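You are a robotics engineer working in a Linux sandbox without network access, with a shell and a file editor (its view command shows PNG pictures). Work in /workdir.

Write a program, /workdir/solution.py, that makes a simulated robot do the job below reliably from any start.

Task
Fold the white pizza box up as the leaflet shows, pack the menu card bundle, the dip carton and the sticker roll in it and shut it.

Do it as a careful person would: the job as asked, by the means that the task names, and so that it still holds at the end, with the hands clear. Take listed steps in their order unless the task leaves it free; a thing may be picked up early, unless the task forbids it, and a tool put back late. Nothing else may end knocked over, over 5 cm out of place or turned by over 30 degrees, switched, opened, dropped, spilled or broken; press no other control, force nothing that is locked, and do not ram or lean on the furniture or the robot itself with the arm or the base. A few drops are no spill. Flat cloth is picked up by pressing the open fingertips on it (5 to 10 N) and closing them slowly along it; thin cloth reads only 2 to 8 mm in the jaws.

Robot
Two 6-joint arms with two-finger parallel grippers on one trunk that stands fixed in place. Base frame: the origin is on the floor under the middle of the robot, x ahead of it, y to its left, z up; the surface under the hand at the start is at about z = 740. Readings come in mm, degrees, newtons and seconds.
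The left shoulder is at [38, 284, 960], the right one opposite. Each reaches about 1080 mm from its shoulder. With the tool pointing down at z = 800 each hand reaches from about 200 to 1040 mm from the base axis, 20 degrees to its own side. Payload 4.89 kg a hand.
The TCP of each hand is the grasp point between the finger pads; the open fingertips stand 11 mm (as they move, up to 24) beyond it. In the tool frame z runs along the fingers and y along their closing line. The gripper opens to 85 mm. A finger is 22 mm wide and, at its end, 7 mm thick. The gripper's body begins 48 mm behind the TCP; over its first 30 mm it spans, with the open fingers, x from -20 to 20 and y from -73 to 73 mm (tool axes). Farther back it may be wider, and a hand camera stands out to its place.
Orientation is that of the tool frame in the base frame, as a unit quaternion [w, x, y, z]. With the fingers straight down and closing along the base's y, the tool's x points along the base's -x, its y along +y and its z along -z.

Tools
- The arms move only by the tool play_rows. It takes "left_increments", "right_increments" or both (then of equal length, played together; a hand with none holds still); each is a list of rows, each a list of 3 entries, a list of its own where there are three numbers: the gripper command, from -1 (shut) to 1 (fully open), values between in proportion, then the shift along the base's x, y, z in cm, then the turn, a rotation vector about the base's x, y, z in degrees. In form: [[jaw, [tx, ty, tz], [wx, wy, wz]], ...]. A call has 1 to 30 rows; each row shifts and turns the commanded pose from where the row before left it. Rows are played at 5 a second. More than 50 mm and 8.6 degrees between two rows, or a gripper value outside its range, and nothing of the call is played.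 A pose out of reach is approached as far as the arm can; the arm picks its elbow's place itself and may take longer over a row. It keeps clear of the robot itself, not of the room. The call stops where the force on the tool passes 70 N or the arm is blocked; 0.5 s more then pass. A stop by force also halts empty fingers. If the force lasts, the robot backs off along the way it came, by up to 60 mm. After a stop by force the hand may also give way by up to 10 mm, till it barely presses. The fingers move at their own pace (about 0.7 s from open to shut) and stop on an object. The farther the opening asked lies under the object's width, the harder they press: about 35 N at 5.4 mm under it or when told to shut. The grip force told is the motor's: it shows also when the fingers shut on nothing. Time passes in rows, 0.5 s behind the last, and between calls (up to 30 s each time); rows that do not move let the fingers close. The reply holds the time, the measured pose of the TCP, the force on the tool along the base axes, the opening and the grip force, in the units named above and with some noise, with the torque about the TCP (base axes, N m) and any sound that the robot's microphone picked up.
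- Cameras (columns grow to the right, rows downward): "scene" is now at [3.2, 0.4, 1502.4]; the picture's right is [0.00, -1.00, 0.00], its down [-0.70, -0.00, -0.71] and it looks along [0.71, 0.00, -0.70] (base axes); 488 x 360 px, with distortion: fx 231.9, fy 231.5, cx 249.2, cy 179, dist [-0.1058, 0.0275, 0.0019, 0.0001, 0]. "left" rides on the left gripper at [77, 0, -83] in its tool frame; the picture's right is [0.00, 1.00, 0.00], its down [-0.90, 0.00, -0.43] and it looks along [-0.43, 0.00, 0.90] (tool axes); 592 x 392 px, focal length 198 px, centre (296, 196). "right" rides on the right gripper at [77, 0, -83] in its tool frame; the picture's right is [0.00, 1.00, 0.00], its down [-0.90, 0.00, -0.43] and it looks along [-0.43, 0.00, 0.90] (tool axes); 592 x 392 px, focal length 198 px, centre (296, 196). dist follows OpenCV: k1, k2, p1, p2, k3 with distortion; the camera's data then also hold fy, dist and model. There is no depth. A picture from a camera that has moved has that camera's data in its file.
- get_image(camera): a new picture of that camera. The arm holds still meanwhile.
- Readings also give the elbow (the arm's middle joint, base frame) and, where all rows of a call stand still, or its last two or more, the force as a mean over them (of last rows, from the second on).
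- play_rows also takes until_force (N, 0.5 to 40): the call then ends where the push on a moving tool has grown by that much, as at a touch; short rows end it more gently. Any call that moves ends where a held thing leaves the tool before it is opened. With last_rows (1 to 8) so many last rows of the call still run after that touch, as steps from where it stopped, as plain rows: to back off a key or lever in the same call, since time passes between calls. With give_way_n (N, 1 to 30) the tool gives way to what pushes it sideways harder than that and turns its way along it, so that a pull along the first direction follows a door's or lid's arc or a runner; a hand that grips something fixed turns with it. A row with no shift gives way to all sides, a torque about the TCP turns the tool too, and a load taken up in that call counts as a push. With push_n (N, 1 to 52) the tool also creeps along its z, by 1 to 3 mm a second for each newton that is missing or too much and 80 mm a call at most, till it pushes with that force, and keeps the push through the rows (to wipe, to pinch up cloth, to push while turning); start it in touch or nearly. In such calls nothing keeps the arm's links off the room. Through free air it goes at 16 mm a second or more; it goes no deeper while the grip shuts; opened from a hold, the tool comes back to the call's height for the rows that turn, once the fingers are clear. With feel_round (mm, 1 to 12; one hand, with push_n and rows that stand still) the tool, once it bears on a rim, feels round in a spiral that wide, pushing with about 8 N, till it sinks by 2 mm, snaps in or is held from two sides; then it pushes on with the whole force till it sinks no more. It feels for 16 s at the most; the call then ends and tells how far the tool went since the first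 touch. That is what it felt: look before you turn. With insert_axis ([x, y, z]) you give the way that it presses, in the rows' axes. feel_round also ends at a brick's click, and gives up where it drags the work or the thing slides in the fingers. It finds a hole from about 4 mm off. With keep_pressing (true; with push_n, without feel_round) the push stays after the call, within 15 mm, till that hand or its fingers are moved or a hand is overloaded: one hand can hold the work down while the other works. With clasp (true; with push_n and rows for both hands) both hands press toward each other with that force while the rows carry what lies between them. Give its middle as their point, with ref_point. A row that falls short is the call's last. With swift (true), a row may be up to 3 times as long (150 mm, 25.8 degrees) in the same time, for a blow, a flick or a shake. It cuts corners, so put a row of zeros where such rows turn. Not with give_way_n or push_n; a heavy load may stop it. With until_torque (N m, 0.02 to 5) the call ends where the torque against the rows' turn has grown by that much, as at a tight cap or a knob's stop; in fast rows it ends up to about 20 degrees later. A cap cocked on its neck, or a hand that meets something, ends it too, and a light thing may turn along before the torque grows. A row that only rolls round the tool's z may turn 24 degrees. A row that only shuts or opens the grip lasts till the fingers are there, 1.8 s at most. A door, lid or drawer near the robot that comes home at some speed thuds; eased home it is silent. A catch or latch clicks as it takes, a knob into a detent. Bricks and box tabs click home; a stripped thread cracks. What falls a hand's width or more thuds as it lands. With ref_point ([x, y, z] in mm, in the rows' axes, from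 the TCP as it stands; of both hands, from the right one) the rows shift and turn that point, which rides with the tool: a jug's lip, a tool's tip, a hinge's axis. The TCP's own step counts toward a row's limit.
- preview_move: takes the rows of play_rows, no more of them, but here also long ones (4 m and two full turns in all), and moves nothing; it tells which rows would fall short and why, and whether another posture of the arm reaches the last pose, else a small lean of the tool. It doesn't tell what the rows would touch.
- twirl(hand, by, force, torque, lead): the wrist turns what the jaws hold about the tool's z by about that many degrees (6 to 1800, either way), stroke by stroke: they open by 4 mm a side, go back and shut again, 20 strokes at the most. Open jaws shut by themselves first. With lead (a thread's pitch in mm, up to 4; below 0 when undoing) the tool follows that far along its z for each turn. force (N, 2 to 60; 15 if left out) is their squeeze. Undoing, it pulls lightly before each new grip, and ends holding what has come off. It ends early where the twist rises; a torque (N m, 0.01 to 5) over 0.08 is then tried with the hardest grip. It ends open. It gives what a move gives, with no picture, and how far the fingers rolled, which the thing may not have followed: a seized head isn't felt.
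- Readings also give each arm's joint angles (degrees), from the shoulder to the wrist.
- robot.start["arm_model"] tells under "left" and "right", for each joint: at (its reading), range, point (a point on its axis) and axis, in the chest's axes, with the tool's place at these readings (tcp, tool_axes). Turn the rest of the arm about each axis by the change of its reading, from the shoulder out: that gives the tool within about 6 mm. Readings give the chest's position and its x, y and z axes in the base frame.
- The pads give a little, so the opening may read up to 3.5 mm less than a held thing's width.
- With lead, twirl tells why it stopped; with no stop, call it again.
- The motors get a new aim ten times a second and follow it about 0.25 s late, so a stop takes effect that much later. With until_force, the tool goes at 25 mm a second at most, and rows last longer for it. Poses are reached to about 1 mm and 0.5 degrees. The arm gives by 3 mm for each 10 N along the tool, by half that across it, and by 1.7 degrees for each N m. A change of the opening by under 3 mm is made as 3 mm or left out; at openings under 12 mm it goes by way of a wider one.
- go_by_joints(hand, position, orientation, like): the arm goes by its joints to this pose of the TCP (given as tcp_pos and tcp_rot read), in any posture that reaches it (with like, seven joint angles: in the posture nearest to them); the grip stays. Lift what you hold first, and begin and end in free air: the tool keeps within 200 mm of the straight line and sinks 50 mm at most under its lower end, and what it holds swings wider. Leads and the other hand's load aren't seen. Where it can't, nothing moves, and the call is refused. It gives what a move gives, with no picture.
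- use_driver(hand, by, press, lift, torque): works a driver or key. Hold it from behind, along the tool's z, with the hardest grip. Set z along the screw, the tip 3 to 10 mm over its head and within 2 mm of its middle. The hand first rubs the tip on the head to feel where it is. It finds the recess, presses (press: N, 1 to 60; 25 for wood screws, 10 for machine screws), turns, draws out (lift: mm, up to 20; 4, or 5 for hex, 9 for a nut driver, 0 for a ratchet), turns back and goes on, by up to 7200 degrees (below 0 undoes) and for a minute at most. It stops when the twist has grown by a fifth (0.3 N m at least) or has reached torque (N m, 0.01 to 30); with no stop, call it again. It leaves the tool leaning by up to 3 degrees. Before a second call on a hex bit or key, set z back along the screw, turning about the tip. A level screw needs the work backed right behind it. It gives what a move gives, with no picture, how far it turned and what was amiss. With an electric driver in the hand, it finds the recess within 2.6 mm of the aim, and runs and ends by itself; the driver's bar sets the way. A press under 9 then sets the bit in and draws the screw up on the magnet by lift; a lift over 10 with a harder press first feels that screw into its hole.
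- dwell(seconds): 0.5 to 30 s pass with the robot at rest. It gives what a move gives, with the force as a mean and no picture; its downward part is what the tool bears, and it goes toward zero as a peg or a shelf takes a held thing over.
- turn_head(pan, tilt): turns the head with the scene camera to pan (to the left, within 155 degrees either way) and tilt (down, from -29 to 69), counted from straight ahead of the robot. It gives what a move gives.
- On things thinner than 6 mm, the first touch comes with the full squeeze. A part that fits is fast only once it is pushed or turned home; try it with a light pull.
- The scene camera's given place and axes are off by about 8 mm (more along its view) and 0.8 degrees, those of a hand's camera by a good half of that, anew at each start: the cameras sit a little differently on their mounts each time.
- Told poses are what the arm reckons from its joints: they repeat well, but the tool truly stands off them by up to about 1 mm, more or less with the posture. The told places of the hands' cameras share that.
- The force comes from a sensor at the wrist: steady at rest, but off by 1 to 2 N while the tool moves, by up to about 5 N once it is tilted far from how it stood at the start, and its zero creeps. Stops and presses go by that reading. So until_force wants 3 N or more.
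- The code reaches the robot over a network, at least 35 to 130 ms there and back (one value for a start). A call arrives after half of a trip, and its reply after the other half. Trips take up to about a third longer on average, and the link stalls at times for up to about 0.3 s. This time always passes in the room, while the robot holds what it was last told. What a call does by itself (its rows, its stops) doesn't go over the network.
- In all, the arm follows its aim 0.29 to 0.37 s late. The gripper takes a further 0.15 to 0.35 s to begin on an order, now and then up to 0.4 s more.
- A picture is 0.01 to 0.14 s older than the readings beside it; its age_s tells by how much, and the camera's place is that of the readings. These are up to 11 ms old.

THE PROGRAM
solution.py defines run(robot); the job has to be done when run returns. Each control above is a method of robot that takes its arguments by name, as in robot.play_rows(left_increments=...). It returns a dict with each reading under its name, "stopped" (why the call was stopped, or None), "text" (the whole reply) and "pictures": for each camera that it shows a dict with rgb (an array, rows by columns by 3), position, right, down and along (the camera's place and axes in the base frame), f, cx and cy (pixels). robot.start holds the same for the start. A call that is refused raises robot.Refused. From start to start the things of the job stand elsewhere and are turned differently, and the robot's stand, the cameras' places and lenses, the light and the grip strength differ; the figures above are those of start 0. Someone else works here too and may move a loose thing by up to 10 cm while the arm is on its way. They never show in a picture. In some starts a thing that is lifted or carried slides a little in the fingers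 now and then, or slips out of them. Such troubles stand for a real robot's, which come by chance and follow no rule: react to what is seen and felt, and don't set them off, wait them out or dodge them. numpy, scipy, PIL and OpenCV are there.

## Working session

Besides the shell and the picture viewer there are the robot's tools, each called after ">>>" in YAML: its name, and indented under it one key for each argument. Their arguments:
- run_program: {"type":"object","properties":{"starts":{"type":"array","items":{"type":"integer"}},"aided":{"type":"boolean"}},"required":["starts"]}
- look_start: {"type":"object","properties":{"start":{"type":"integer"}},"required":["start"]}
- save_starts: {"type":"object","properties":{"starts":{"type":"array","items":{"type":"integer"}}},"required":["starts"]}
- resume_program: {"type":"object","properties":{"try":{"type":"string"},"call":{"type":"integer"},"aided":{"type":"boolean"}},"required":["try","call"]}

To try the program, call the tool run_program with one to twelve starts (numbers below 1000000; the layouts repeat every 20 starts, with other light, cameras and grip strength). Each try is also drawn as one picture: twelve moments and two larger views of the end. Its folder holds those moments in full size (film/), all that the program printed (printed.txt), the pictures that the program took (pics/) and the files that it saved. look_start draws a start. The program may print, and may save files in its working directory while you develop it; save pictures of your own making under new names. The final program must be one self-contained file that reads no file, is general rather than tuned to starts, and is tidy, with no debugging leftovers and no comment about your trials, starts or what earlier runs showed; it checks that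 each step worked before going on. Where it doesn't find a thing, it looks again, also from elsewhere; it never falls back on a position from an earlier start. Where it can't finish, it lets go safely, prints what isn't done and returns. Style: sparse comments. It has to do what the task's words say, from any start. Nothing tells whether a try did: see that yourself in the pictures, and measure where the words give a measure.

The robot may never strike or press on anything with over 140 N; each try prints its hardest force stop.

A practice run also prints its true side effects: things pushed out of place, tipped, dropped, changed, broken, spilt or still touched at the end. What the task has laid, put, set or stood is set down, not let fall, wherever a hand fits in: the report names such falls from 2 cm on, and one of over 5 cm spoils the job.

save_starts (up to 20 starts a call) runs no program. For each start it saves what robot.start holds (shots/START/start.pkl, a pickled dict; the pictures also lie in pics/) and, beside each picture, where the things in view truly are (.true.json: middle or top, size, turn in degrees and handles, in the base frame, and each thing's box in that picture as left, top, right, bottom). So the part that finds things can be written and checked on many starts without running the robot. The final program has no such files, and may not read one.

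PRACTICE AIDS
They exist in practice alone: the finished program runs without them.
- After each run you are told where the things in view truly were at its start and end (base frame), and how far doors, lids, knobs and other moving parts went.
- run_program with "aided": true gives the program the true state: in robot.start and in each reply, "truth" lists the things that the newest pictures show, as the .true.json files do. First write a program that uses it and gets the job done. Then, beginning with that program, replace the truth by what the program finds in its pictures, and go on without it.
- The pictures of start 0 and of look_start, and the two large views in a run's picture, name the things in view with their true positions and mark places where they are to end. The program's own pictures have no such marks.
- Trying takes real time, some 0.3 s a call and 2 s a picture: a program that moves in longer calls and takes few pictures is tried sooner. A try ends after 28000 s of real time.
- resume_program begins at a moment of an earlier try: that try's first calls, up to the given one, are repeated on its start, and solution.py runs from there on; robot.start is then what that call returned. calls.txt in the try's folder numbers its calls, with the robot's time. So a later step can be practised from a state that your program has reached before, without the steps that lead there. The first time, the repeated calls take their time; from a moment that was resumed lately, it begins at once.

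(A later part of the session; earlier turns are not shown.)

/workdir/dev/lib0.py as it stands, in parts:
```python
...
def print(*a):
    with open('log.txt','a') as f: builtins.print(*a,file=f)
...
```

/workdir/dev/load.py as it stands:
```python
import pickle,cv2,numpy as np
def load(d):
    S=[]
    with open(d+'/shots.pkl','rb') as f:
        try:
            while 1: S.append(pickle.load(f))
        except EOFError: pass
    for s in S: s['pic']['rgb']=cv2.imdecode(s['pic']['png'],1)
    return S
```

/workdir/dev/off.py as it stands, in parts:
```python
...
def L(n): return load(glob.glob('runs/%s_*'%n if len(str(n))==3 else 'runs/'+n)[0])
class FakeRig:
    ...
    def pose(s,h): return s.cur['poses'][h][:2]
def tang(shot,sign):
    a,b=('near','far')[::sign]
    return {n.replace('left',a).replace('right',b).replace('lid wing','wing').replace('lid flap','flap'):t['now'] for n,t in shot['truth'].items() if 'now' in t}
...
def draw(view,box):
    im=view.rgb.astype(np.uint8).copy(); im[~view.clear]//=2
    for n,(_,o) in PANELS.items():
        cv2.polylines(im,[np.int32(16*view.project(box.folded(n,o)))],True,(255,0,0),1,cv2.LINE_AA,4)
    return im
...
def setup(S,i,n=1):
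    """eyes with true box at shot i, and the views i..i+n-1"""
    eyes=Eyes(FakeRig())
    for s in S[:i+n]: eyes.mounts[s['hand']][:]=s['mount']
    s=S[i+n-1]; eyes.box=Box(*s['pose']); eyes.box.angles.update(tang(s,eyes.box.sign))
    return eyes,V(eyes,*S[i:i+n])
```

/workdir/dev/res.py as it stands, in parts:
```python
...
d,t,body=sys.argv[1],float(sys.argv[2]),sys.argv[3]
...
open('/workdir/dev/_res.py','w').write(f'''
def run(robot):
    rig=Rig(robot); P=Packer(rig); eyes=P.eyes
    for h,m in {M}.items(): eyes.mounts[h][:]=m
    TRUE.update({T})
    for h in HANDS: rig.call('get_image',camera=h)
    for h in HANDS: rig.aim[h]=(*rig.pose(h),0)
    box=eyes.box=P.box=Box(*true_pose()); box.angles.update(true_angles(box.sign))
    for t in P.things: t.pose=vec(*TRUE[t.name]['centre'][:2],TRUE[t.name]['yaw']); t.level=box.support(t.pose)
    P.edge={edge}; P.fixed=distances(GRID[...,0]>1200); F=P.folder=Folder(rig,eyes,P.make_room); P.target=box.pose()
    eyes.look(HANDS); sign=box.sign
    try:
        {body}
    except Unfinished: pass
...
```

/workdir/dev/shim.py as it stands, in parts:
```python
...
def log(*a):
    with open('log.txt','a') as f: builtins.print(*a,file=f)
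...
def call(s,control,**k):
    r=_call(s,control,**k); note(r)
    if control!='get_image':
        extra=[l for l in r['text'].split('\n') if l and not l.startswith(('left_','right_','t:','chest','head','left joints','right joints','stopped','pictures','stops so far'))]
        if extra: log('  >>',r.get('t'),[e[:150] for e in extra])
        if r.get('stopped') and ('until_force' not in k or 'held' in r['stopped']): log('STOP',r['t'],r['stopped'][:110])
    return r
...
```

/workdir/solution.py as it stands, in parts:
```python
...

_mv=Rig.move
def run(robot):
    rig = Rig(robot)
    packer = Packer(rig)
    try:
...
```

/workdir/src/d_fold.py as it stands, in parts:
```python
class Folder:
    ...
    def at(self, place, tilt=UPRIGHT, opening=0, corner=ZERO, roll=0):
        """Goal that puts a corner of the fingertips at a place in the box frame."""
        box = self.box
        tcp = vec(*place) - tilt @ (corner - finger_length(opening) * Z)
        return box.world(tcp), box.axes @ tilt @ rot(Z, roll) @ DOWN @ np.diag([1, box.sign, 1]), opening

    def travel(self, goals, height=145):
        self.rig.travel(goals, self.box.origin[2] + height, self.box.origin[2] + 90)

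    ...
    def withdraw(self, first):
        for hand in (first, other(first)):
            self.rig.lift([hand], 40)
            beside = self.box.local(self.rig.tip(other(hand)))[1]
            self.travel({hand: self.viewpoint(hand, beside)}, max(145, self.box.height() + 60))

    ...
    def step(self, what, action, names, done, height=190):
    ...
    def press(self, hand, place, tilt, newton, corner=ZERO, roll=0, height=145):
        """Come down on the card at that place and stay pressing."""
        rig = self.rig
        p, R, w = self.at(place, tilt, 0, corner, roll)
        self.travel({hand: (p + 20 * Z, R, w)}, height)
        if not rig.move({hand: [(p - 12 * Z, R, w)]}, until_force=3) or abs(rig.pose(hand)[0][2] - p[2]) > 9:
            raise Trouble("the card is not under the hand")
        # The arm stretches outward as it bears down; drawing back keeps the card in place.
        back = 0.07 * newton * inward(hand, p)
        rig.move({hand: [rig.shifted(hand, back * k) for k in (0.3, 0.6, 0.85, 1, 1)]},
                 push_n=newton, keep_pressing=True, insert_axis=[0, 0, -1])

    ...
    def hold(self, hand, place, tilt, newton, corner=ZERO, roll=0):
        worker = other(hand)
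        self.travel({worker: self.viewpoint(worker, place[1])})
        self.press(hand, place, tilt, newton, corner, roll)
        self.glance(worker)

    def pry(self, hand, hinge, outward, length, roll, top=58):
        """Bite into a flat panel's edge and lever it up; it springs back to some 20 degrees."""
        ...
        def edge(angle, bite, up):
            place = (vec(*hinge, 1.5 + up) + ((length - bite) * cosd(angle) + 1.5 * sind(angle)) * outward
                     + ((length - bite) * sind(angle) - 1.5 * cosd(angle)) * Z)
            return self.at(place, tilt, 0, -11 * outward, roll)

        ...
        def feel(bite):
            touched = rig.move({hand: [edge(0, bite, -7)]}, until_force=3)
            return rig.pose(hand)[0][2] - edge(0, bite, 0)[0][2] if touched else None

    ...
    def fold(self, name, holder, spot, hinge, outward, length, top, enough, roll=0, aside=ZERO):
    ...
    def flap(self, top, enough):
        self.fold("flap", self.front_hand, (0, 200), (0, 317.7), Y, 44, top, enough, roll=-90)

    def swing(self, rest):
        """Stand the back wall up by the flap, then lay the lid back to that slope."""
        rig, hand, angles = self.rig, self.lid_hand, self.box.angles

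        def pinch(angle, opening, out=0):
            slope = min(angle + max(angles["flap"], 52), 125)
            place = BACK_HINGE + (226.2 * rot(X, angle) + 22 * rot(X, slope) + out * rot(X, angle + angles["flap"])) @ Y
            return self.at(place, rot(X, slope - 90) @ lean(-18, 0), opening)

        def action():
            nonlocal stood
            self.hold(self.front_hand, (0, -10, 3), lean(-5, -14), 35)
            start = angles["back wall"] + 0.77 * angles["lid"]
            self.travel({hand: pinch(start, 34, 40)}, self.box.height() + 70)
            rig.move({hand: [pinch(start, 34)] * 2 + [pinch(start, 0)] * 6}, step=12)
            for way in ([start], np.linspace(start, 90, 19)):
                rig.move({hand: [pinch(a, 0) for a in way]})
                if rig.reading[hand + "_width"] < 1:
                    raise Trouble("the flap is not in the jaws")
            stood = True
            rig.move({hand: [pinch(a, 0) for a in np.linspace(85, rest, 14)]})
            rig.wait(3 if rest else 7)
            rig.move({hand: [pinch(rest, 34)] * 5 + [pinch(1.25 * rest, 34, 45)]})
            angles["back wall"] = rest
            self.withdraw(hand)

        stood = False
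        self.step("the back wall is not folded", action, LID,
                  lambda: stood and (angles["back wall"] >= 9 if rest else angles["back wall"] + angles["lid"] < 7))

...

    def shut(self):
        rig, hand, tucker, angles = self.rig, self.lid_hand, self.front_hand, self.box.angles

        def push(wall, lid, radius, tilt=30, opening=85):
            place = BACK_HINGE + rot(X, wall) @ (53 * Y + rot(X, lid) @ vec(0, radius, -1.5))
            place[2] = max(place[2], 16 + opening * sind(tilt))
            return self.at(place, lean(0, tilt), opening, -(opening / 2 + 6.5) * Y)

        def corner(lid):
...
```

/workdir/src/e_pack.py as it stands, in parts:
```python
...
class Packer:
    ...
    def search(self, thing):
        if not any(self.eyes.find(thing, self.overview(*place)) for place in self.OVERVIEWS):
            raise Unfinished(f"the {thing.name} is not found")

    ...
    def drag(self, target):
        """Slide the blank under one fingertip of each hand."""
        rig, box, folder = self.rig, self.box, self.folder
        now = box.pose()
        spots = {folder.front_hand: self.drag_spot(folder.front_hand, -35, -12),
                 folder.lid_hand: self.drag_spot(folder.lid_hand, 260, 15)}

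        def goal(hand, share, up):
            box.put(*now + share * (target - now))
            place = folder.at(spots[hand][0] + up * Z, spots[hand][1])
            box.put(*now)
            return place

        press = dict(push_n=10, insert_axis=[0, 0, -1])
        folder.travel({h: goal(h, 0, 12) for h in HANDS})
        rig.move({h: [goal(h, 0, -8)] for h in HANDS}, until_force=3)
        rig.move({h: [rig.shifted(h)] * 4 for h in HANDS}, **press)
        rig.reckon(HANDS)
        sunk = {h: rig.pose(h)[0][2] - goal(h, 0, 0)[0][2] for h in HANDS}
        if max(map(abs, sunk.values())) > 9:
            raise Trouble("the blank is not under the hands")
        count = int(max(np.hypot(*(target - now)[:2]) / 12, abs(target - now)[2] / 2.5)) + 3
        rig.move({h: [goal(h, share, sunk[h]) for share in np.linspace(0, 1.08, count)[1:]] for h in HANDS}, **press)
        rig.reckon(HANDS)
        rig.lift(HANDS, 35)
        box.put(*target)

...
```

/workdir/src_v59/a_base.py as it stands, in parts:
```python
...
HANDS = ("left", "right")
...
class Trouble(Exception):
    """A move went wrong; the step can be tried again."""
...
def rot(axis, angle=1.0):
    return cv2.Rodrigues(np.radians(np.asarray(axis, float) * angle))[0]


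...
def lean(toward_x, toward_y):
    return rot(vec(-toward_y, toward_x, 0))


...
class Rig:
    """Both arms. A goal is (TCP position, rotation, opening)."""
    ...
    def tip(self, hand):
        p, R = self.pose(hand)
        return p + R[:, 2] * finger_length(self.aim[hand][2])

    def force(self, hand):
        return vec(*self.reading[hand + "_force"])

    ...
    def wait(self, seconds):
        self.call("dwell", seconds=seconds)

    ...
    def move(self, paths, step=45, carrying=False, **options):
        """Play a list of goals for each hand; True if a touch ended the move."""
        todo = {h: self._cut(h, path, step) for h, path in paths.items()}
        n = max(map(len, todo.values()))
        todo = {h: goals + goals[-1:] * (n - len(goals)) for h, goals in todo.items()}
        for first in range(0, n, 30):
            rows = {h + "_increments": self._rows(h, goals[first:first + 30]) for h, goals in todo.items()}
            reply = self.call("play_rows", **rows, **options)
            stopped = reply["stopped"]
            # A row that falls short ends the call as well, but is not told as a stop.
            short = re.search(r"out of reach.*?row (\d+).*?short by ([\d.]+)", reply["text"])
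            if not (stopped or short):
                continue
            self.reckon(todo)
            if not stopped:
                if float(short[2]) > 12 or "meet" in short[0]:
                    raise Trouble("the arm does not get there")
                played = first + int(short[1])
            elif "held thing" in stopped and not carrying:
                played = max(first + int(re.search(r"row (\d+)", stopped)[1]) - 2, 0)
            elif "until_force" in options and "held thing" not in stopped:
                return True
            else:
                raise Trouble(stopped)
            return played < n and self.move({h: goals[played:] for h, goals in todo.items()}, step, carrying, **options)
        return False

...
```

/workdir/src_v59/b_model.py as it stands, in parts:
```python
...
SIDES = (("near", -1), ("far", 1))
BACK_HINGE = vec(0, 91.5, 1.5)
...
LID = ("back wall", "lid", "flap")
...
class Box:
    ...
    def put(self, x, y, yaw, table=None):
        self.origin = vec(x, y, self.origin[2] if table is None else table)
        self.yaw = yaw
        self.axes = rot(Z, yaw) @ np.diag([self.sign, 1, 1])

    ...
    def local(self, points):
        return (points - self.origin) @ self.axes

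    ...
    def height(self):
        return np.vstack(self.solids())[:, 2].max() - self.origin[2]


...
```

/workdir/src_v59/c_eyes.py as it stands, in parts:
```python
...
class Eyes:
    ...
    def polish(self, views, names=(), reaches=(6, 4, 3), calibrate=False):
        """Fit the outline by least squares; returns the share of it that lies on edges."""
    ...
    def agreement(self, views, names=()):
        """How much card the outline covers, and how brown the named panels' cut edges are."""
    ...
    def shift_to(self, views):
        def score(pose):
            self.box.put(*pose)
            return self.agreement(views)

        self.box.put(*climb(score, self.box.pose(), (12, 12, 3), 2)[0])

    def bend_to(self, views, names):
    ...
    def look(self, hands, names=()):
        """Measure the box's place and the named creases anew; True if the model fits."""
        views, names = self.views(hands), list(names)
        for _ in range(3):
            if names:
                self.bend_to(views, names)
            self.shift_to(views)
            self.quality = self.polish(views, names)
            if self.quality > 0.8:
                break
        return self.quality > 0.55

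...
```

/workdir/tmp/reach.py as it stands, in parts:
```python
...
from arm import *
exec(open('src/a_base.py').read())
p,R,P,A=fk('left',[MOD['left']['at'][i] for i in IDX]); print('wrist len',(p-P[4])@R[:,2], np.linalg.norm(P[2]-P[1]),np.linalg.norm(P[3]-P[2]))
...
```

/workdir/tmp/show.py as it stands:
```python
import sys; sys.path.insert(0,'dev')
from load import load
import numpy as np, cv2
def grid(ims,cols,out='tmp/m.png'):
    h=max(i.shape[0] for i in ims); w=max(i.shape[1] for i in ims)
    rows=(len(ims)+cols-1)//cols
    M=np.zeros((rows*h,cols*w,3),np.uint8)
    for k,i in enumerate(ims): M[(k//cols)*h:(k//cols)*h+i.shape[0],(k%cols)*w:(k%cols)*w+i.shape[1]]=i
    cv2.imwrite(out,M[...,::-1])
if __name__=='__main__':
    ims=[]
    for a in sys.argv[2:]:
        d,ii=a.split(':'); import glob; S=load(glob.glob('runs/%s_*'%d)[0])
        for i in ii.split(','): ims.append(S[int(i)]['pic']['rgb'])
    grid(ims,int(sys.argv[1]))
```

>>> resume_program:
  try: "059_start16"
  call: 164
  aided: true

```text
start 16: the program ran to its end; ended at 589 s after 139 calls; force stops 0; side effects: none; picture: runs/061_start16/film.png
truly, at the start (base frame, mm): white pizza box middle [656.0, 1.0, 741.0], turned 2.0 degrees; menu card bundle middle [650.0, 486.0, 749.0], turned 155.0 degrees; white pizza box inside top [656.0, 3.0, 743.0], turned 2.0 degrees; dip carton middle [657.0, -266.0, 752.0], turned 23.0 degrees; sticker roll middle [626.0, -421.0, 751.0], turned 28.0 degrees; white pizza box inner wall middle [663.0, -176.0, 741.0], turned to -0.0 degrees (shut 90.0, open 0.0); white pizza box left lid wing middle [545.0, 232.0, 741.0], turned to 0.0 degrees (shut 90.0, open 0.0); white pizza box left back ear middle [539.0, 115.0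, 741.0], turned to 0.0 degrees (shut 90.0, open 0.0); white pizza box lid middle [647.0, 232.0, 741.0], turned to 0.0 degrees (shut 90.0, open 0.0); white pizza box wall top middle [661.0, -147.0, 741.0], turned to -0.0 degrees (shut 90.0, open 0.0); white pizza box back wall middle [652.0, 120.0, 741.0], turned to -0.0 degrees (shut 90.0, open 0.0); white pizza box front wall middle [660.0, -117.0, 741.0], turned to -0.0 degrees (shut 90.0, open 0.0); white pizza box lid flap middle [643.0, 341.0, 741.0], turned to 0.0 degrees (shut 90.0, open 0.0); white pizza box left front ear middle [547.0, -120.0, 741.0], turned to -0.0 degrees (shut 90.0, open 0.0); white pizza box right lid wing middle [750.0, 240.0, 741.0], turned to 0.0 degrees (shut 90.0, open 0.0); white pizza box left side middle [543.0, -3.0, 741.0], turned to 0.0 degrees (shut 90.0, open 0.0)
truly, at the end (base frame, mm): white pizza box middle [619.0, 31.0, 741.0], turned 1.0 degrees; menu card bundle middle [650.0, 486.0, 749.0], turned 155.0 degrees; white pizza box inside top [619.0, 33.0, 743.0], turned 1.0 degrees; dip carton middle [657.0, -266.0, 752.0], turned 23.0 degrees; sticker roll middle [626.0, -421.0, 751.0], turned 28.0 degrees; white pizza box lid flap middle [615.0, 347.0, 831.0], turned to 49.4 degrees (shut 90.0, open 0.0); white pizza box right lid wing middle [695.0, 254.0, 805.0], turned to 100.6 degrees (shut 90.0, open 0.0); white pizza box wall top middle [621.0, -57.0, 794.0], turned to 90.7 degrees (shut 90.0, open 0.0); white pizza box lid middle [616.0, 256.0, 785.0], turned to -1.6 degrees (shut 90.0, open 0.0); white pizza box left lid wing middle [539.0, 252.0, 805.0], turned to 101.6 degrees (shut 90.0, open 0.0); white pizza box right front ear middle [678.0, -56.0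, 768.0], turned to 89.6 degrees (shut 90.0, open 0.0); white pizza box right side middle [706.0, 32.0, 768.0], turned to 89.3 degrees (shut 90.0, open 0.0); white pizza box inner wall middle [621.0, -53.0, 768.0], turned to 88.5 degrees (shut 90.0, open 0.0); white pizza box front wall middle [621.0, -61.0, 768.0], turned to 89.5 degrees (shut 90.0, open 0.0); white pizza box left front ear middle [563.0, -58.0, 768.0], turned to 89.6 degrees (shut 90.0, open 0.0); white pizza box right back ear middle [676.0, 123.0, 768.0], turned to 84.1 degrees (shut 90.0, open 0.0)
truly, parts that move: white pizza box inner wall turns from 90 (shut) to 0 (open) degrees: -0 at the start, -0 to 88.5 on the way, 88.5 at the end; white pizza box left lid wing turns from 90 (shut) to 0 (open) degrees: 0 at the start, 0 to 171.8 on the way, 101.6 at the end; white pizza box left back ear turns from 90 (shut) to 0 (open) degrees: 0 at the start, 0 to 89.4 on the way, 87.3 at the end; white pizza box lid turns from 90 (shut) to 0 (open) degrees: 0 at the start, -2.4 to 6.8 on the way, -1.6 at the end; white pizza box wall top turns from 90 (shut) to 0 (open) degrees: -0 at the start, -0 to 90.8 on the way, 90.7 at the end; white pizza box back wall turns from 90 (shut) to 0 (open) degrees: -0 at the start, -0 to 86.1 on the way, 19 at the end; white pizza box front wall turns from 90 (shut) to 0 (open) degrees: -0 at the start, -0 to 89.5 on the way, 89.5 at the end; white pizza box lid flap turns from 90 (shut) to 0 (open) degrees: 0 at the start, 0 to 102.1 on the way, 49.4 at the end
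```

```bash
cd /workdir && dev/last
```

```text
== /workdir/runs/061_start16
look#0 t305 q0.99 [620. 36. 1.] [ 0.3 -0.3 -0. ]
 find#1 sticker 2 0.00 None 
t308 l [ 35 340 190] F[0 0 0] w0 bw=0 lid=-0 flap=0 box [0 0] 0
t310 r [ -1 200 68] F[0 0 0] w0 bw=0 lid=-0 flap=0 box [0 0] 0
t313 r [ -1 200 23] F[ 0 -1 0] w0 bw=0 lid=-0 flap=0 box [0 0] 0
t315 r [ -1 200 4] F[ 1 -1 1] w0 bw=-0 lid=0 flap=0 box [0 0] 0
t316 r [ -1 200 2] F[-6 -2 46] w0 bw=-0 lid=0 flap=0 box [0 0] 0
t318 l [ 35 339 189] F[0 0 0] w0 bw=-0 lid=0 flap=0 box [0 0] 0
t322 l [ 0 380 66] F[0 0 0] w0 bw=-0 lid=0 flap=0 box [0 0] 0
t325 l [ -1 380 10] F[0 0 0] w0 bw=-0 lid=0 flap=0 box [0 0] 0
t327 l [ 0 379 0] F[0 1 1] w0 bw=-0 lid=0 flap=0 box [0 0] 0
t329 l [ 1 372 0] F[-1 26 4] w0 bw=-0 lid=0 flap=0 box [ 1 -1] 0
t330 l [ 1 371 0] F[ 1 27 4] w0 bw=-0 lid=0 flap=0 box [ 1 -1] -0
t333 l [ 1 355 35] F[-1 14 12] w0 bw=-0 lid=0 flap=51 box [ 1 -2] 0
t334 l [ 0 374 26] F[0 1 0] w0 bw=-0 lid=0 flap=22 box [ 1 -2] 0
t336 l [ 0 349 28] F[0 5 2] w0 bw=-0 lid=0 flap=63 box [ 1 -2] 0
t344 l [ 0 376 39] F[0 0 0] w0 bw=-0 lid=0 flap=35 box [ 1 -2] 0
t345 l [ 0 376 80] F[0 0 0] w0 bw=-0 lid=0 flap=35 box [ 1 -2] 0
t349 l [ 34 338 190] F[0 1 0] w0 bw=-0 lid=0 flap=35 box [ 1 -2] 0
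t350 r [ -3 197 13] F[0 0 0] w0 bw=-0 lid=0 flap=35 box [-1 -3] 0
t352 r [ 36 -29 191] F[ 0 -1 0] w0 bw=-0 lid=0 flap=35 box [-1 -3] 0
t355 l [ 34 241 190] F[0 1 0] w0 r [ 36 -30 191] F[0 0 0] w0 bw=-0 lid=0 flap=35 box [-1 -3] 0
look#3 t354 q0.98 [619. 33. 1.] [ 0.1 -0.6 -0. ] flap36(35)
 find#4 sticker 2 0.00 None 
t357 l [ 34 241 190] F[0 1 0] w0 bw=-0 lid=0 flap=35 box [0 1] 0
t359 r [ 0 -10 67] F[-1 0 0] w0 bw=-0 lid=0 flap=35 box [0 1] 0
t361 r [ 0 -10 24] F[0 0 1] w0 bw=-0 lid=0 flap=35 box [0 1] 0
t363 r [ 1 -10 3] F[0 0 2] w0 bw=0 lid=-0 flap=35 box [0 1] 0
t365 r [ 1 -10 3] F[-3 -1 35] w0 bw=0 lid=-0 flap=35 box [0 1] 0
t366 l [ 33 241 191] F[0 0 0] w0 bw=0 lid=-0 flap=35 box [0 1] 0
t368 l [ -1 365 73] F[0 2 0] w34 bw=0 lid=-0 flap=35 box [-1 0] -0
t370 l [ -1 364 43] F[0 2 0] w34 bw=0 lid=-0 flap=35 box [-1 0] -0
t374 l [ -1 330 20] F[-1 -4 0] w3 bw=0 lid=1 flap=49 box [-1 0] -0
t375 l [ -1 330 20] F[-1 -5 0] w3 bw=0 lid=1 flap=49 box [-1 0] -0
t380 l [ -2 81 243] F[-4 0 -8] w3 bw=85 lid=7 flap=33 box [-1 1] 0
t384 l [ -1 332 22] F[ 4 -4 0] w3 bw=2 lid=-2 flap=50 box [0 1] -0
t395 l [ -1 368 45] F[0 1 0] w34 bw=3 lid=-2 flap=35 box [0 1] -0
t396 l [ -1 368 85] F[0 1 0] w34 bw=3 lid=-2 flap=35 box [0 1] -0
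t399 l [ 35 241 191] F[0 1 0] w0 bw=3 lid=-2 flap=35 box [0 1] -0
t400 r [ -3 -12 24] F[ 0 -1 -1] w0 bw=3 lid=-2 flap=35 box [-1 0] -0
t402 r [ 35 -30 192] F[-1 -1 0] w0 bw=3 lid=-2 flap=35 box [-1 0] -0
t404 l [ 35 241 190] F[0 1 0] w0 r [ 35 -30 191] F[-1 -1 0] w0 bw=3 lid=-2 flap=35 box [-1 0] -0
look#6 t404 q0.98 [619. 32. 1.] [ 0.2 -0.9 -0.1] bw2(3) lid-0(-2) flap33(35)
 find#7 sticker 2 0.00 None 
look#9 t454 q0.80 [620. 32. 1.] [ 0. -0.3 -0. ] nw100(102)
 find#10 sticker 2 0.00 None 
look#11 t467 q0.87 [622. 32. 1.] [ 2.7 -0.6 0.3]
look#12 t503 q0.86 [620. 32. 1.] [ 0.2 -0. 0.1] fw96(101)
 find#13 sticker 2 0.00 None 
look#14 t516 q0.91 [618. 31. 0.] [-1.5 -1.2 -0.5]
look#15 t545 q0.88 [619. 30. 1.] [ 0.5 -0.3 0.3] flap50(59)
 find#16 sticker 2 0.00 None 
look#18 t588 q0.93 [619. 30. 1.] [-0. -0.7 -0.3] bw16(19) lid3(-2) flap46(49)
```

```bash
cd /workdir && cat > tmp/a.py <<'E'
exec(open('dev/off.py').read())
S=L('061')
for i,s in enumerate(S):
    A=tang(s,1); print(i,s['hand'],round(s['t']),{k:A[k] for k in ('back wall','lid','flap','near wing','far wing','near back ear','far back ear')})
ims=[]
for i in (9,11):
    eyes,vs=setup(S,i,1); ims.append(draw(vs[0],eyes.box))
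grid(ims,2)
E
python tmp/a.py
```

```text
0 left 305 {'back wall': 0.0, 'lid': -0.0, 'flap': 0.0, 'near wing': 0.1, 'far wing': 0.1, 'near back ear': 87.2, 'far back ear': 84.0}
1 right 305 {'back wall': 0.0, 'lid': -0.0, 'flap': 0.0, 'near wing': 0.1, 'far wing': 0.1, 'near back ear': 87.2, 'far back ear': 84.0}
2 left 318 {'back wall': -0.0, 'lid': 0.0, 'flap': 0.0, 'near wing': 0.2, 'far wing': 0.1, 'near back ear': 87.2, 'far back ear': 84.0}
3 left 355 {'back wall': -0.0, 'lid': 0.0, 'flap': 34.7, 'near wing': 0.2, 'far wing': 0.2, 'near back ear': 87.2, 'far back ear': 84.0}
4 right 355 {'back wall': -0.0, 'lid': 0.0, 'flap': 34.7, 'near wing': 0.2, 'far wing': 0.2, 'near back ear': 87.2, 'far back ear': 84.0}
5 left 366 {'back wall': 0.0, 'lid': -0.0, 'flap': 34.7, 'near wing': 0.2, 'far wing': 0.2, 'near back ear': 87.2, 'far back ear': 84.0}
6 left 404 {'back wall': 3.2, 'lid': -1.7, 'flap': 34.9, 'near wing': 0.2, 'far wing': 0.2, 'near back ear': 87.3, 'far back ear': 84.1}
7 right 404 {'back wall': 3.2, 'lid': -1.7, 'flap': 34.9, 'near wing': 0.2, 'far wing': 0.2, 'near back ear': 87.3, 'far back ear': 84.1}
8 left 418 {'back wall': 3.2, 'lid': 0.0, 'flap': 34.9, 'near wing': 0.2, 'far wing': 0.2, 'near back ear': 87.2, 'far back ear': 84.0}
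9 left 454 {'back wall': 3.4, 'lid': -1.4, 'flap': 34.8, 'near wing': 101.7, 'far wing': 0.3, 'near back ear': 87.2, 'far back ear': 84.0}
10 right 454 {'back wall': 3.4, 'lid': -1.4, 'flap': 34.8, 'near wing': 101.7, 'far wing': 0.3, 'near back ear': 87.2, 'far back ear': 84.0}
11 left 468 {'back wall': 3.3, 'lid': 0.1, 'flap': 34.8, 'near wing': 101.7, 'far wing': 0.3, 'near back ear': 87.2, 'far back ear': 84.0}
12 left 503 {'back wall': 3.5, 'lid': -1.4, 'flap': 34.8, 'near wing': 101.7, 'far wing': 100.7, 'near back ear': 87.2, 'far back ear': 84.0}
13 right 503 {'back wall': 3.5, 'lid': -1.4, 'flap': 34.8, 'near wing': 101.7, 'far wing': 100.7, 'near back ear': 87.2, 'far back ear': 84.0}
14 left 516 {'back wall': 3.5, 'lid': 0.1, 'flap': 34.8, 'near wing': 101.7, 'far wing': 100.7, 'near back ear': 87.2, 'far back ear': 84.0}
15 left 545 {'back wall': 4.2, 'lid': -1.2, 'flap': 58.6, 'near wing': 101.7, 'far wing': 100.7, 'near back ear': 87.2, 'far back ear': 84.0}
16 right 545 {'back wall': 4.2, 'lid': -1.2, 'flap': 58.6, 'near wing': 101.7, 'far wing': 100.7, 'near back ear': 87.2, 'far back ear': 84.0}
17 left 557 {'back wall': 4.2, 'lid': -1.2, 'flap': 58.6, 'near wing': 101.7, 'far wing': 100.7, 'near back ear': 87.2, 'far back ear': 84.0}
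18 left 589 {'back wall': 19.0, 'lid': -1.6, 'flap': 49.4, 'near wing': 101.6, 'far wing': 100.6, 'near back ear': 87.3, 'far back ear': 84.1}
19 right 589 {'back wall': 19.0, 'lid': -1.6, 'flap': 49.4, 'near wing': 101.6, 'far wing': 100.6, 'near back ear': 87.3, 'far back ear': 84.1}
```

```bash
cd /workdir && python - <<'E'
D='src/d_fold.py'
s=open(D).read()
a=s.index('    def swing(self, rest):'); b=s.index('    def shut(self):')
s=s[:a]+'''    def hold_floor(self):
        self.hold(self.front_hand, (0, -10, 3), lean(-5, -14), 35)

    def swing(self):
        """Stand the back wall up by the flap, then lay the lid back so far that it stays a little raised."""
        rig, hand, angles = self.rig, self.lid_hand, self.box.angles

        def pinch(angle, opening, out=0):
            slope = min(angle + max(angles["flap"], 52), 125)
            place = BACK_HINGE + (226.2 * rot(X, angle) + 22 * rot(X, slope) + out * rot(X, angle + angles["flap"])) @ Y
            return self.at(place, rot(X, slope - 90) @ lean(-18, 0), opening)

        def action():
            self.hold_floor()
            start = angles["back wall"] + 0.77 * angles["lid"]
            self.travel({hand: pinch(start, 34, 40)}, self.box.height() + 70)
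            rig.move({hand: [pinch(start, 34)] * 2 + [pinch(start, 0)] * 6}, step=15)
            if rig.reading[hand + "_width"] < 1:
                raise Trouble("the flap is not in the jaws")
            rig.move({hand: [pinch(a, 0) for a in np.linspace(start, 90, 19)]})
            rig.move({hand: [pinch(a, 0) for a in np.linspace(85, 16, 12)]})
            rig.wait(3)
            rig.move({hand: [pinch(16, 34)] * 5 + [pinch(20, 34, 45)]})
            angles["back wall"] = 22
            self.withdraw(hand)

        self.step("the back wall is not folded", action, LID, lambda: angles["back wall"] >= 9)

    def lay_lid_flat(self):
        angles = self.box.angles

        def action():
            self.hold_floor()
            self.press(self.lid_hand, (0, 158, 3), lean(0, 18), 15, height=self.box.height() + 70)
            self.rig.wait(10)
            angles.update({"back wall": 0, "lid": 0})
            self.withdraw(self.lid_hand)

        self.step("the lid does not lie flat", action, LID, lambda: angles["back wall"] + angles["lid"] < 5)
        angles.update({"back wall": 0, "lid": 0})

    def back_wall(self):
        """The flap is first turned up just enough to get hold of."""
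        self.flap(68, 26)
        self.swing()

    def wings_and_flap(self):
        """They are folded against the table; then the back wall is raised again."""
        self.lay_lid_flat()
        for word, s in SIDES:
            self.fold(f"{word} wing", self.front_hand, (-45 * s, 220), (82 * s, 225), s * X, 44, 176, 94, aside=50 * Y)
        self.flap(104, 42)
        self.swing()

'''+s[b:]
open(D,'w').write(s)
E
awk '$2>353 && $2<356' runs/061_start16/calls.txt; dev/res.py 061_start16 355 'box.angles.update(dict.fromkeys([*CHAIN, "near front ear", "far front ear"], 90)); F.swing(); trace(["back wall","lid","flap"],box); F.lay_lid_flat(); Rig.move=_mv; F.lay_lid_flat=lambda:0; F.wings_and_flap()' 2>&1 | tail -3
```

```text
190 354.9 s play_rows
191 355.0 s get_image
192 355.1 s get_image
    edge=re.search(r'edge ([\d.]+)',open('/workdir/runs/'+d+'/log.txt').read()).group(1)
         ^^^^^^^^^^^^^^^^^^^^^^^^^^^^^^^^^^^^^^^^^^^^^^^^^^^^^^^^^^^^^^^^^^^^^^^^^^^^
AttributeError: 'NoneType' object has no attribute 'group'
```

```bash
cd /workdir && python - <<'E'
s=open('dev/res.py').read()
s=s.replace("""edge=re.search(r'edge ([\\d.]+)',open('/workdir/runs/'+d+'/log.txt').read()).group(1)""","""edge=(re.search(r'edge ([\\d.]+)',open('/workdir/runs/'+d+'/log.txt').read()) or [0,400])[1]""")
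s=s.replace("\ndef run(robot):\n","\n_mv=Rig.move\ndef run(robot):\n")
open('dev/res.py','w').write(s)
E
dev/res.py 061_start16 355 'box.angles.update(dict.fromkeys([*CHAIN, "near front ear", "far front ear"], 90)); F.swing(); trace(["back wall","lid","flap"],box); F.lay_lid_flat(); Rig.move=_mv; F.lay_lid_flat=lambda:0; F.wings_and_flap()' 2>&1 | tail -3
```

```text
1337 solution.py
['191 355.0 s get_image', '192 355.1 s get_image']
```

>>> resume_program:
  try: "061_start16"
  call: 192
  aided: true

```text
start 16: the program ran to its end; ended at 688 s after 167 calls; force stops 1, the hardest at 70 N; side effects: none; picture: runs/062_start16/film.png
truly, at the start (base frame, mm): white pizza box middle [656.0, 1.0, 741.0], turned 2.0 degrees; menu card bundle middle [650.0, 486.0, 749.0], turned 155.0 degrees; white pizza box inside top [656.0, 3.0, 743.0], turned 2.0 degrees; dip carton middle [657.0, -266.0, 752.0], turned 23.0 degrees; sticker roll middle [626.0, -421.0, 751.0], turned 28.0 degrees; white pizza box inner wall middle [663.0, -176.0, 741.0], turned to -0.0 degrees (shut 90.0, open 0.0); white pizza box left lid wing middle [545.0, 232.0, 741.0], turned to 0.0 degrees (shut 90.0, open 0.0); white pizza box left back ear middle [539.0, 115.0, 741.0], turned to 0.0 degrees (shut 90.0, open 0.0); white pizza box lid middle [647.0, 232.0, 741.0], turned to 0.0 degrees (shut 90.0, open 0.0); white pizza box wall top middle [661.0, -147.0, 741.0], turned to -0.0 degrees (shut 90.0, open 0.0); white pizza box back wall middle [652.0, 120.0, 741.0], turned to -0.0 degrees (shut 90.0, open 0.0); white pizza box front wall middle [660.0, -117.0, 741.0], turned to -0.0 degrees (shut 90.0, open 0.0); white pizza box lid flap middle [643.0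, 341.0, 741.0], turned to 0.0 degrees (shut 90.0, open 0.0); white pizza box left front ear middle [547.0, -120.0, 741.0], turned to -0.0 degrees (shut 90.0, open 0.0); white pizza box right lid wing middle [750.0, 240.0, 741.0], turned to 0.0 degrees (shut 90.0, open 0.0); white pizza box left side middle [543.0, -3.0, 741.0], turned to 0.0 degrees (shut 90.0, open 0.0)
truly, at the end (base frame, mm): white pizza box middle [629.0, 21.0, 741.0], turned -1.0 degrees; menu card bundle middle [650.0, 486.0, 749.0], turned 155.0 degrees; white pizza box inside top [629.0, 23.0, 743.0], turned -1.0 degrees; dip carton middle [657.0, -266.0, 752.0], turned 23.0 degrees; sticker roll middle [626.0, -421.0, 751.0], turned 28.0 degrees; white pizza box lid flap middle [633.0, 337.0, 825.0], turned to 55.9 degrees (shut 90.0, open 0.0); white pizza box right lid wing middle [710.0, 244.0, 801.0], turned to 100.9 degrees (shut 90.0, open 0.0); white pizza box wall top middle [627.0, -67.0, 794.0], turned to 90.7 degrees (shut 90.0, open 0.0); white pizza box lid middle [632.0, 247.0, 781.0], turned to -2.3 degrees (shut 90.0, open 0.0); white pizza box left lid wing middle [553.0, 246.0, 802.0], turned to 99.8 degrees (shut 90.0, open 0.0); white pizza box right front ear middle [685.0, -68.0, 768.0], turned to 89.6 degrees (shut 90.0, open 0.0); white pizza box right side middle [716.0, 20.0, 768.0], turned to 89.2 degrees (shut 90.0, open 0.0); white pizza box inner wall middle [627.0, -63.0, 768.0], turned to 88.6 degrees (shut 90.0, open 0.0); white pizza box front wall middle [627.0, -71.0, 768.0], turned to 89.5 degrees (shut 90.0, open 0.0); white pizza box left front ear middle [570.0, -66.0, 768.0], turned to 89.6 degrees (shut 90.0, open 0.0); white pizza box right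 back ear middle [688.0, 112.0, 768.0], turned to 84.1 degrees (shut 90.0, open 0.0)
truly, parts that move: white pizza box inner wall turns from 90 (shut) to 0 (open) degrees: -0 at the start, -0 to 88.6 on the way, 88.6 at the end; white pizza box left lid wing turns from 90 (shut) to 0 (open) degrees: 0 at the start, 0 to 169.1 on the way, 99.8 at the end; white pizza box left back ear turns from 90 (shut) to 0 (open) degrees: 0 at the start, 0 to 89.3 on the way, 87.3 at the end; white pizza box lid turns from 90 (shut) to 0 (open) degrees: 0 at the start, -2.3 to 1 on the way, -2.3 at the end; white pizza box wall top turns from 90 (shut) to 0 (open) degrees: -0 at the start, -0 to 90.8 on the way, 90.7 at the end; white pizza box back wall turns from 90 (shut) to 0 (open) degrees: -0 at the start, -0 to 84.8 on the way, 17.8 at the end; white pizza box front wall turns from 90 (shut) to 0 (open) degrees: -0 at the start, -0 to 89.5 on the way, 89.5 at the end; white pizza box lid flap turns from 90 (shut) to 0 (open) degrees: 0 at the start, 0 to 101.4 on the way, 55.9 at the end
```

```bash
cd /workdir && dev/last
```

```text
== /workdir/runs/062_start16
look#0 t355 q0.99 [619. 33. 1.] [ 0.2 -0.1 0. ]
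 find#1 sticker 2 0.00 None 
look#3 t397 q0.99 [619. 32. 1.] [-0. -0.9 0.1] bw17(18) lid0(-1) flap31(35)
 find#4 sticker 2 0.00 None 
t401 l [ 35 240 190] F[0 1 0] w0 bw=18 lid=-1 flap=35 box [0 1] -0
t402 r [ -1 -10 67] F[ 0 -1 0] w0 bw=18 lid=-1 flap=35 box [0 1] 0
t405 r [ 0 -10 23] F[ 0 -1 0] w0 bw=18 lid=-1 flap=35 box [0 1] 0
t407 r [ 0 -10 3] F[0 0 2] w0 bw=18 lid=-1 flap=35 box [0 1] 0
t408 r [ 0 -10 3] F[-3 0 35] w0 bw=18 lid=-1 flap=35 box [0 1] 0
t410 l [ 35 240 190] F[0 0 0] w0 bw=18 lid=-1 flap=35 box [0 1] 0
t412 l [ 0 158 67] F[0 1 0] w0 bw=18 lid=-1 flap=35 box [0 0] 0
t415 l [ 0 158 23] F[0 1 0] w0 bw=16 lid=-2 flap=35 box [0 0] 0
t417 l [ 1 159 4] F[0 1 0] w0 bw=0 lid=-0 flap=35 box [0 0] 0
t419 l [ 0 158 3] F[-2 1 16] w0 bw=-0 lid=0 flap=35 box [0 0] 0
t430 l [ 0 159 36] F[0 1 0] w0 bw=0 lid=-0 flap=35 box [0 0] 0
t432 l [ 35 240 191] F[0 0 0] w0 bw=0 lid=-0 flap=35 box [0 0] 0
t433 r [ -3 -12 25] F[0 0 0] w0 bw=0 lid=-0 flap=35 box [-1 0] -0
t435 r [ 35 -30 191] F[-1 0 0] w0 bw=0 lid=-0 flap=35 box [-1 0] 0
t437 l [ 34 240 190] F[0 1 0] w0 r [ 35 -30 191] F[ 0 -1 0] w0 bw=0 lid=-0 flap=35 box [-1 0] 0
look#6 t437 q0.99 [619. 31. 1.] [ 0.5 -0.5 -0. ] bw-1(0) lid1(-0) flap34(35)
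 find#7 sticker 2 0.00 None 
TROUBLE no hold on the panel's edge
look#9 t465 q0.88 [633. 30. -1.] [-0.2 -0.5 -0.2] nw59(0)
 find#10 sticker 2 0.00 None 
look#11 t478 q0.76 [633. 31. -1.] [-0.4 -0.7 -0.4]
look#12 t504 q0.99 [632. 28. -1.] [ 0.2 -0.5 0. ] nw1(0)
 find#13 sticker 2 0.00 None 
look#15 t553 q0.96 [631. 25. -1.] [ 0.1 -0.4 0.1] nw100(100)
 find#16 sticker 2 0.00 None 
look#18 t603 q0.97 [630. 23. -1.] [-0.1 -0.6 0. ] fw100(101)
 find#19 sticker 2 0.00 None 
look#21 t646 q0.96 [629. 21. -1.] [ 0.2 -1. 0.2] flap55(58)
 find#22 sticker 2 0.00 None 
look#24 t687 q0.96 [629. 20. -1.] [ 0.2 -0.9 0. ] bw17(18) lid-1(-2) flap53(56)
```

```bash
cd /workdir && awk '$2>436 && $2<467' runs/062_start16/calls.txt | cut -c1-200; cat runs/062_start16/printed.txt | cut -c1-300; cat > tmp/a.py <<'E'
exec(open('dev/off.py').read())
S=L('062')
eyes,vs=setup(S,9,2); ims=[draw(v,eyes.box) for v in vs]
for a in range(-8,121,8):
    eyes.box.angles['near wing']=a; print(a,round(eyes.agreement(vs)),end='; ')
eyes.box.put(619,31,1); eyes.box.angles['near wing']=0
for k in range(2):
    eyes.bend_to(vs,['near wing']); print(eyes.box.angles['near wing']); eyes.shift_to(vs); print(eyes.box.pose(), eyes.polish(vs,['near wing']), eyes.box.angles['near wing'])
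grid(ims,2)
E
python tmp/a.py
```

```text
234 437.1 s play_rows
235 437.2 s get_image
236 437.3 s get_image
237 439.9 s play_rows
238 442.3 s play_rows
239 444.9 s play_rows
240 446.8 s play_rows
241 448.5 s play_rows
242 450.6 s play_rows
243 450.7 s get_image
244 453.2 s play_rows
245 456.1 s play_rows
246 457.6 s play_rows
247 459.7 s play_rows
248 460.7 s play_rows
249 462.7 s play_rows
250 465.1 s play_rows
251 465.2 s get_image
252 465.3 s get_image
-8 75531; 0 75722; 8 75506; 16 75330; 24 75235; 32 75227; 40 75001; 48 74551; 56 73937; 64 73210; 72 72395; 80 71472; 88 70540; 96 69515; 104 69397; 112 69408; 120 69410; 78.0
[634.   31.   -0.5] 0.8811369509043928 64.67785926494793
0.0
[633.   30.6  -0.9] 0.9948586118251928 0.2141824420212761
```

```bash
cd /workdir && python - <<'E'
def sub(f,a,b):
    s=open(f).read(); assert s.count(a)==1,(f,a,s.count(a)); open(f,'w').write(s.replace(a,b))
sub('src/c_eyes.py','''        for _ in range(3):
            if names:
                self.bend_to(views, names)
            self.shift_to(views)
            self.quality = self.polish(views, names)
            if self.quality > 0.8:
''','''        for _ in range(3):
            before = self.box.origin
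            if names:
                self.bend_to(views, names)
            self.shift_to(views)
            self.quality = self.polish(views, names)
            if self.quality > 0.8 and np.linalg.norm(self.box.origin - before) < 5:
''')
sub('dev/shim.py',"('until_force' not in k or 'held' in r['stopped'])","('until_force' not in k or 'held' in r['stopped'] or 'limit' in r['stopped'])")
sub('dev/shim.py',"r['stopped'][:110])","r['stopped'][:110],r['left_force'],r['right_force'])")
E
cat > dev/t3.py <<'E'
def body(rig,F,box):
    s=-1
    _c=Rig.call
    def call(self,control,**k):
        r=_c(self,control,**k)
        if control!='get_image': log('t%.1f'%r['t'],*['%s %s F%s'%(h[0],box.local(self.tip(h)).round(1),(self.force(h)@box.axes).round().astype(int)) for h in HANDS],(r['stopped'] or '')[:60])
        return r
    F.hold(F.front_hand,(45,220,3),lean(0,-25),50)
    Rig.call=call
    for k in range(3): rig.wait(1)
    F.pry(F.lid_hand,(-82,225),-X,44,0)
    for k in range(3): rig.wait(2)
E
dev/res.py 062_start16 437 'body(rig,F,box)' dev/t3.py
```

```text
1350 solution.py
['235 437.2 s get_image', '236 437.3 s get_image']
```

>>> resume_program:
  try: "062_start16"
  call: 236
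  aided: true

```text
start 16: the program ran to its end; ended at 477 s after 24 calls; force stops 0; side effects: pizza lid is still touched; picture: runs/063_start16/film.png
truly, at the start (base frame, mm): white pizza box middle [656.0, 1.0, 741.0], turned 2.0 degrees; menu card bundle middle [650.0, 486.0, 749.0], turned 155.0 degrees; white pizza box inside top [656.0, 3.0, 743.0], turned 2.0 degrees; dip carton middle [657.0, -266.0, 752.0], turned 23.0 degrees; sticker roll middle [626.0, -421.0, 751.0], turned 28.0 degrees; white pizza box inner wall middle [663.0, -176.0, 741.0], turned to -0.0 degrees (shut 90.0, open 0.0); white pizza box left lid wing middle [545.0, 232.0, 741.0], turned to 0.0 degrees (shut 90.0, open 0.0); white pizza box left back ear middle [539.0, 115.0, 741.0], turned to 0.0 degrees (shut 90.0, open 0.0); white pizza box lid middle [647.0, 232.0, 741.0], turned to 0.0 degrees (shut 90.0, open 0.0); white pizza box wall top middle [661.0, -147.0, 741.0], turned to -0.0 degrees (shut 90.0, open 0.0); white pizza box back wall middle [652.0, 120.0, 741.0], turned to -0.0 degrees (shut 90.0, open 0.0); white pizza box front wall middle [660.0, -117.0, 741.0], turned to -0.0 degrees (shut 90.0, open 0.0); white pizza box lid flap middle [643.0, 341.0, 741.0], turned to 0.0 degrees (shut 90.0, open 0.0); white pizza box left front ear middle [547.0, -120.0, 741.0], turned to -0.0 degrees (shut 90.0, open 0.0); white pizza box right lid wing middle [750.0, 240.0, 741.0], turned to 0.0 degrees (shut 90.0, open 0.0); white pizza box left side middle [543.0, -3.0, 741.0], turned to 0.0 degrees (shut 90.0, open 0.0)
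truly, at the end (base frame, mm): white pizza box middle [623.0, 32.0, 742.0], turned 1.0 degrees; menu card bundle middle [650.0, 486.0, 749.0], turned 155.0 degrees; white pizza box inside top [623.0, 34.0, 744.0], turned 1.0 degrees; sticker roll middle [626.0, -421.0, 751.0], turned 28.0 degrees; white pizza box lid middle [620.0, 263.0, 741.0], turned to 0.0 degrees (shut 90.0, open 0.0); white pizza box left lid wing middle [518.0, 266.0, 748.0], turned to 19.4 degrees (shut 90.0, open 0.0); white pizza box right lid wing middle [723.0, 268.0, 742.0], turned to 0.3 degrees (shut 90.0, open 0.0); white pizza box back wall middle [621.0, 150.0, 741.0], turned to 0.5 degrees (shut 90.0, open 0.0); white pizza box right back ear middle [679.0, 124.0, 768.0], turned to 84.0 degrees (shut 90.0, open 0.0); white pizza box lid flap middle [619.0, 368.0, 754.0], turned to 34.9 degrees (shut 90.0, open 0.0); white pizza box left back ear middle [564.0, 121.0, 768.0], turned to 87.2 degrees (shut 90.0, open 0.0); white pizza box right side middle [709.0, 33.0, 769.0], turned to 89.3 degrees (shut 90.0, open 0.0); white pizza box left side middle [536.0, 31.0, 769.0], turned to 89.4 degrees (shut 90.0, open 0.0); white pizza box inner wall middle [624.0, -52.0, 770.0], turned to 88.5 degrees (shut 90.0, open 0.0); white pizza box wall top middle [624.0, -56.0, 796.0], turned to 90.8 degrees (shut 90.0, open 0.0); white pizza box left front ear middle [566.0, -57.0, 770.0], turned to 89.6 degrees (shut 90.0, open 0.0)
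truly, parts that move: white pizza box inner wall turns from 90 (shut) to 0 (open) degrees: -0 at the start, -0 to 88.5 on the way, 88.5 at the end; white pizza box left lid wing turns from 90 (shut) to 0 (open) degrees: 0 at the start, 0 to 46.9 on the way, 19.4 at the end; white pizza box left back ear turns from 90 (shut) to 0 (open) degrees: 0 at the start, 0 to 89.3 on the way, 87.2 at the end; white pizza box lid turns from 90 (shut) to 0 (open) degrees: 0 at the start, -1.5 to 1 on the way, 0 at the end; white pizza box wall top turns from 90 (shut) to 0 (open) degrees: -0 at the start, -0 to 90.8 on the way, 90.8 at the end; white pizza box back wall turns from 90 (shut) to 0 (open) degrees: -0 at the start, -0 to 84.8 on the way, 0.5 at the end; white pizza box front wall turns from 90 (shut) to 0 (open) degrees: -0 at the start, -0 to 89.5 on the way, 89.5 at the end; white pizza box lid flap turns from 90 (shut) to 0 (open) degrees: 0 at the start, 0 to 49.7 on the way, 34.9 at the end
```

```bash
cd /workdir && dev/last
```

```text
== /workdir/runs/063_start16
look#0 t437 q0.99 [619. 32. 1.] [0.4 0.2 0. ]
t451.7 l [ 34.2 360.7 190.2] F[0 0 0] r [ 44.9 220.1 2.1] F[-6 -3 50] 
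t453.3 l [ 34.2 360.7 190.2] F[0 0 0] r [ 45. 220.1 2.1] F[-6 -3 50] 
t454.9 l [ 34.2 360.6 190.2] F[0 0 0] r [ 45. 220.1 2.1] F[-6 -3 50] 
t457.2 l [-143.6 224.7 65.4] F[0 0 0] r [ 45.1 220.1 2.1] F[-5 -3 50] 
t460.2 l [-143.7 225.1 9.3] F[0 0 0] r [ 45. 220.1 2.1] F[-6 -3 50] 
t461.7 l [-143.1 224.6 -0.1] F[0 1 1] r [ 45.1 220.1 2.1] F[-5 -3 50] stopped in row 1 (left hand): the force on the tool changed 
t463.8 l [-136.4 224.8 -0.4] F[-27 1 14] r [ 46.9 219.9 2. ] F[ 3 0 47] 
t464.8 l [-136.4 224.8 -0.4] F[-27 1 14] r [ 46.9 219.9 2. ] F[ 3 0 48] 
t467.6 l [-120.5 225.3 32.3] F[-18 1 12] r [ 48.9 220.1 1.9] F[ 7 1 48] 
t468.7 l [-138. 225.2 25.4] F[0 0 0] r [ 48.9 220.1 1.9] F[ 6 1 49] 
t471.3 l [-138.1 225.2 25.4] F[0 0 0] r [ 48.9 220.1 1.9] F[ 5 1 49] 
t473.9 l [-138.1 225.2 25.4] F[1 0 0] r [ 48.9 220.1 1.9] F[ 6 1 49] 
t476.5 l [-138.1 225.2 25.4] F[1 0 0] r [ 48.9 220. 1.9] F[ 5 1 49] 
```

```bash
cd /workdir && python - <<'E'
def sub(f,a,b):
    s=open(f).read(); assert s.count(a)==1,(f,a,s.count(a)); open(f,'w').write(s.replace(a,b))
sub('src/a_base.py','''elif "until_force" in options and "held thing" not in stopped:''','''elif "until_force" in options and not re.search("held thing|passed its limit", stopped):''')
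sub('src/d_fold.py','''touched = rig.move({hand: [edge(0, bite, -7)]}, until_force=3)''','''touched = rig.move({hand: [edge(0, bite, -7)]}, step=2.2, until_force=3)''')
sub('src/d_fold.py','''rig.move({hand: [(p - 12 * Z, R, w)]}, until_force=3) or''','''rig.move({hand: [(p - 12 * Z, R, w)]}, step=3.3, until_force=3) or''')
sub('src/e_pack.py','''rig.move({h: [goal(h, 0, -8)] for h in HANDS}, until_force=3)''','''rig.move({h: [goal(h, 0, -8)] for h in HANDS}, step=3, until_force=3)''')
E
grep -n "step=" src/*.py | wc -l; dev/build -
```

```text
18
1323 solution.py
```

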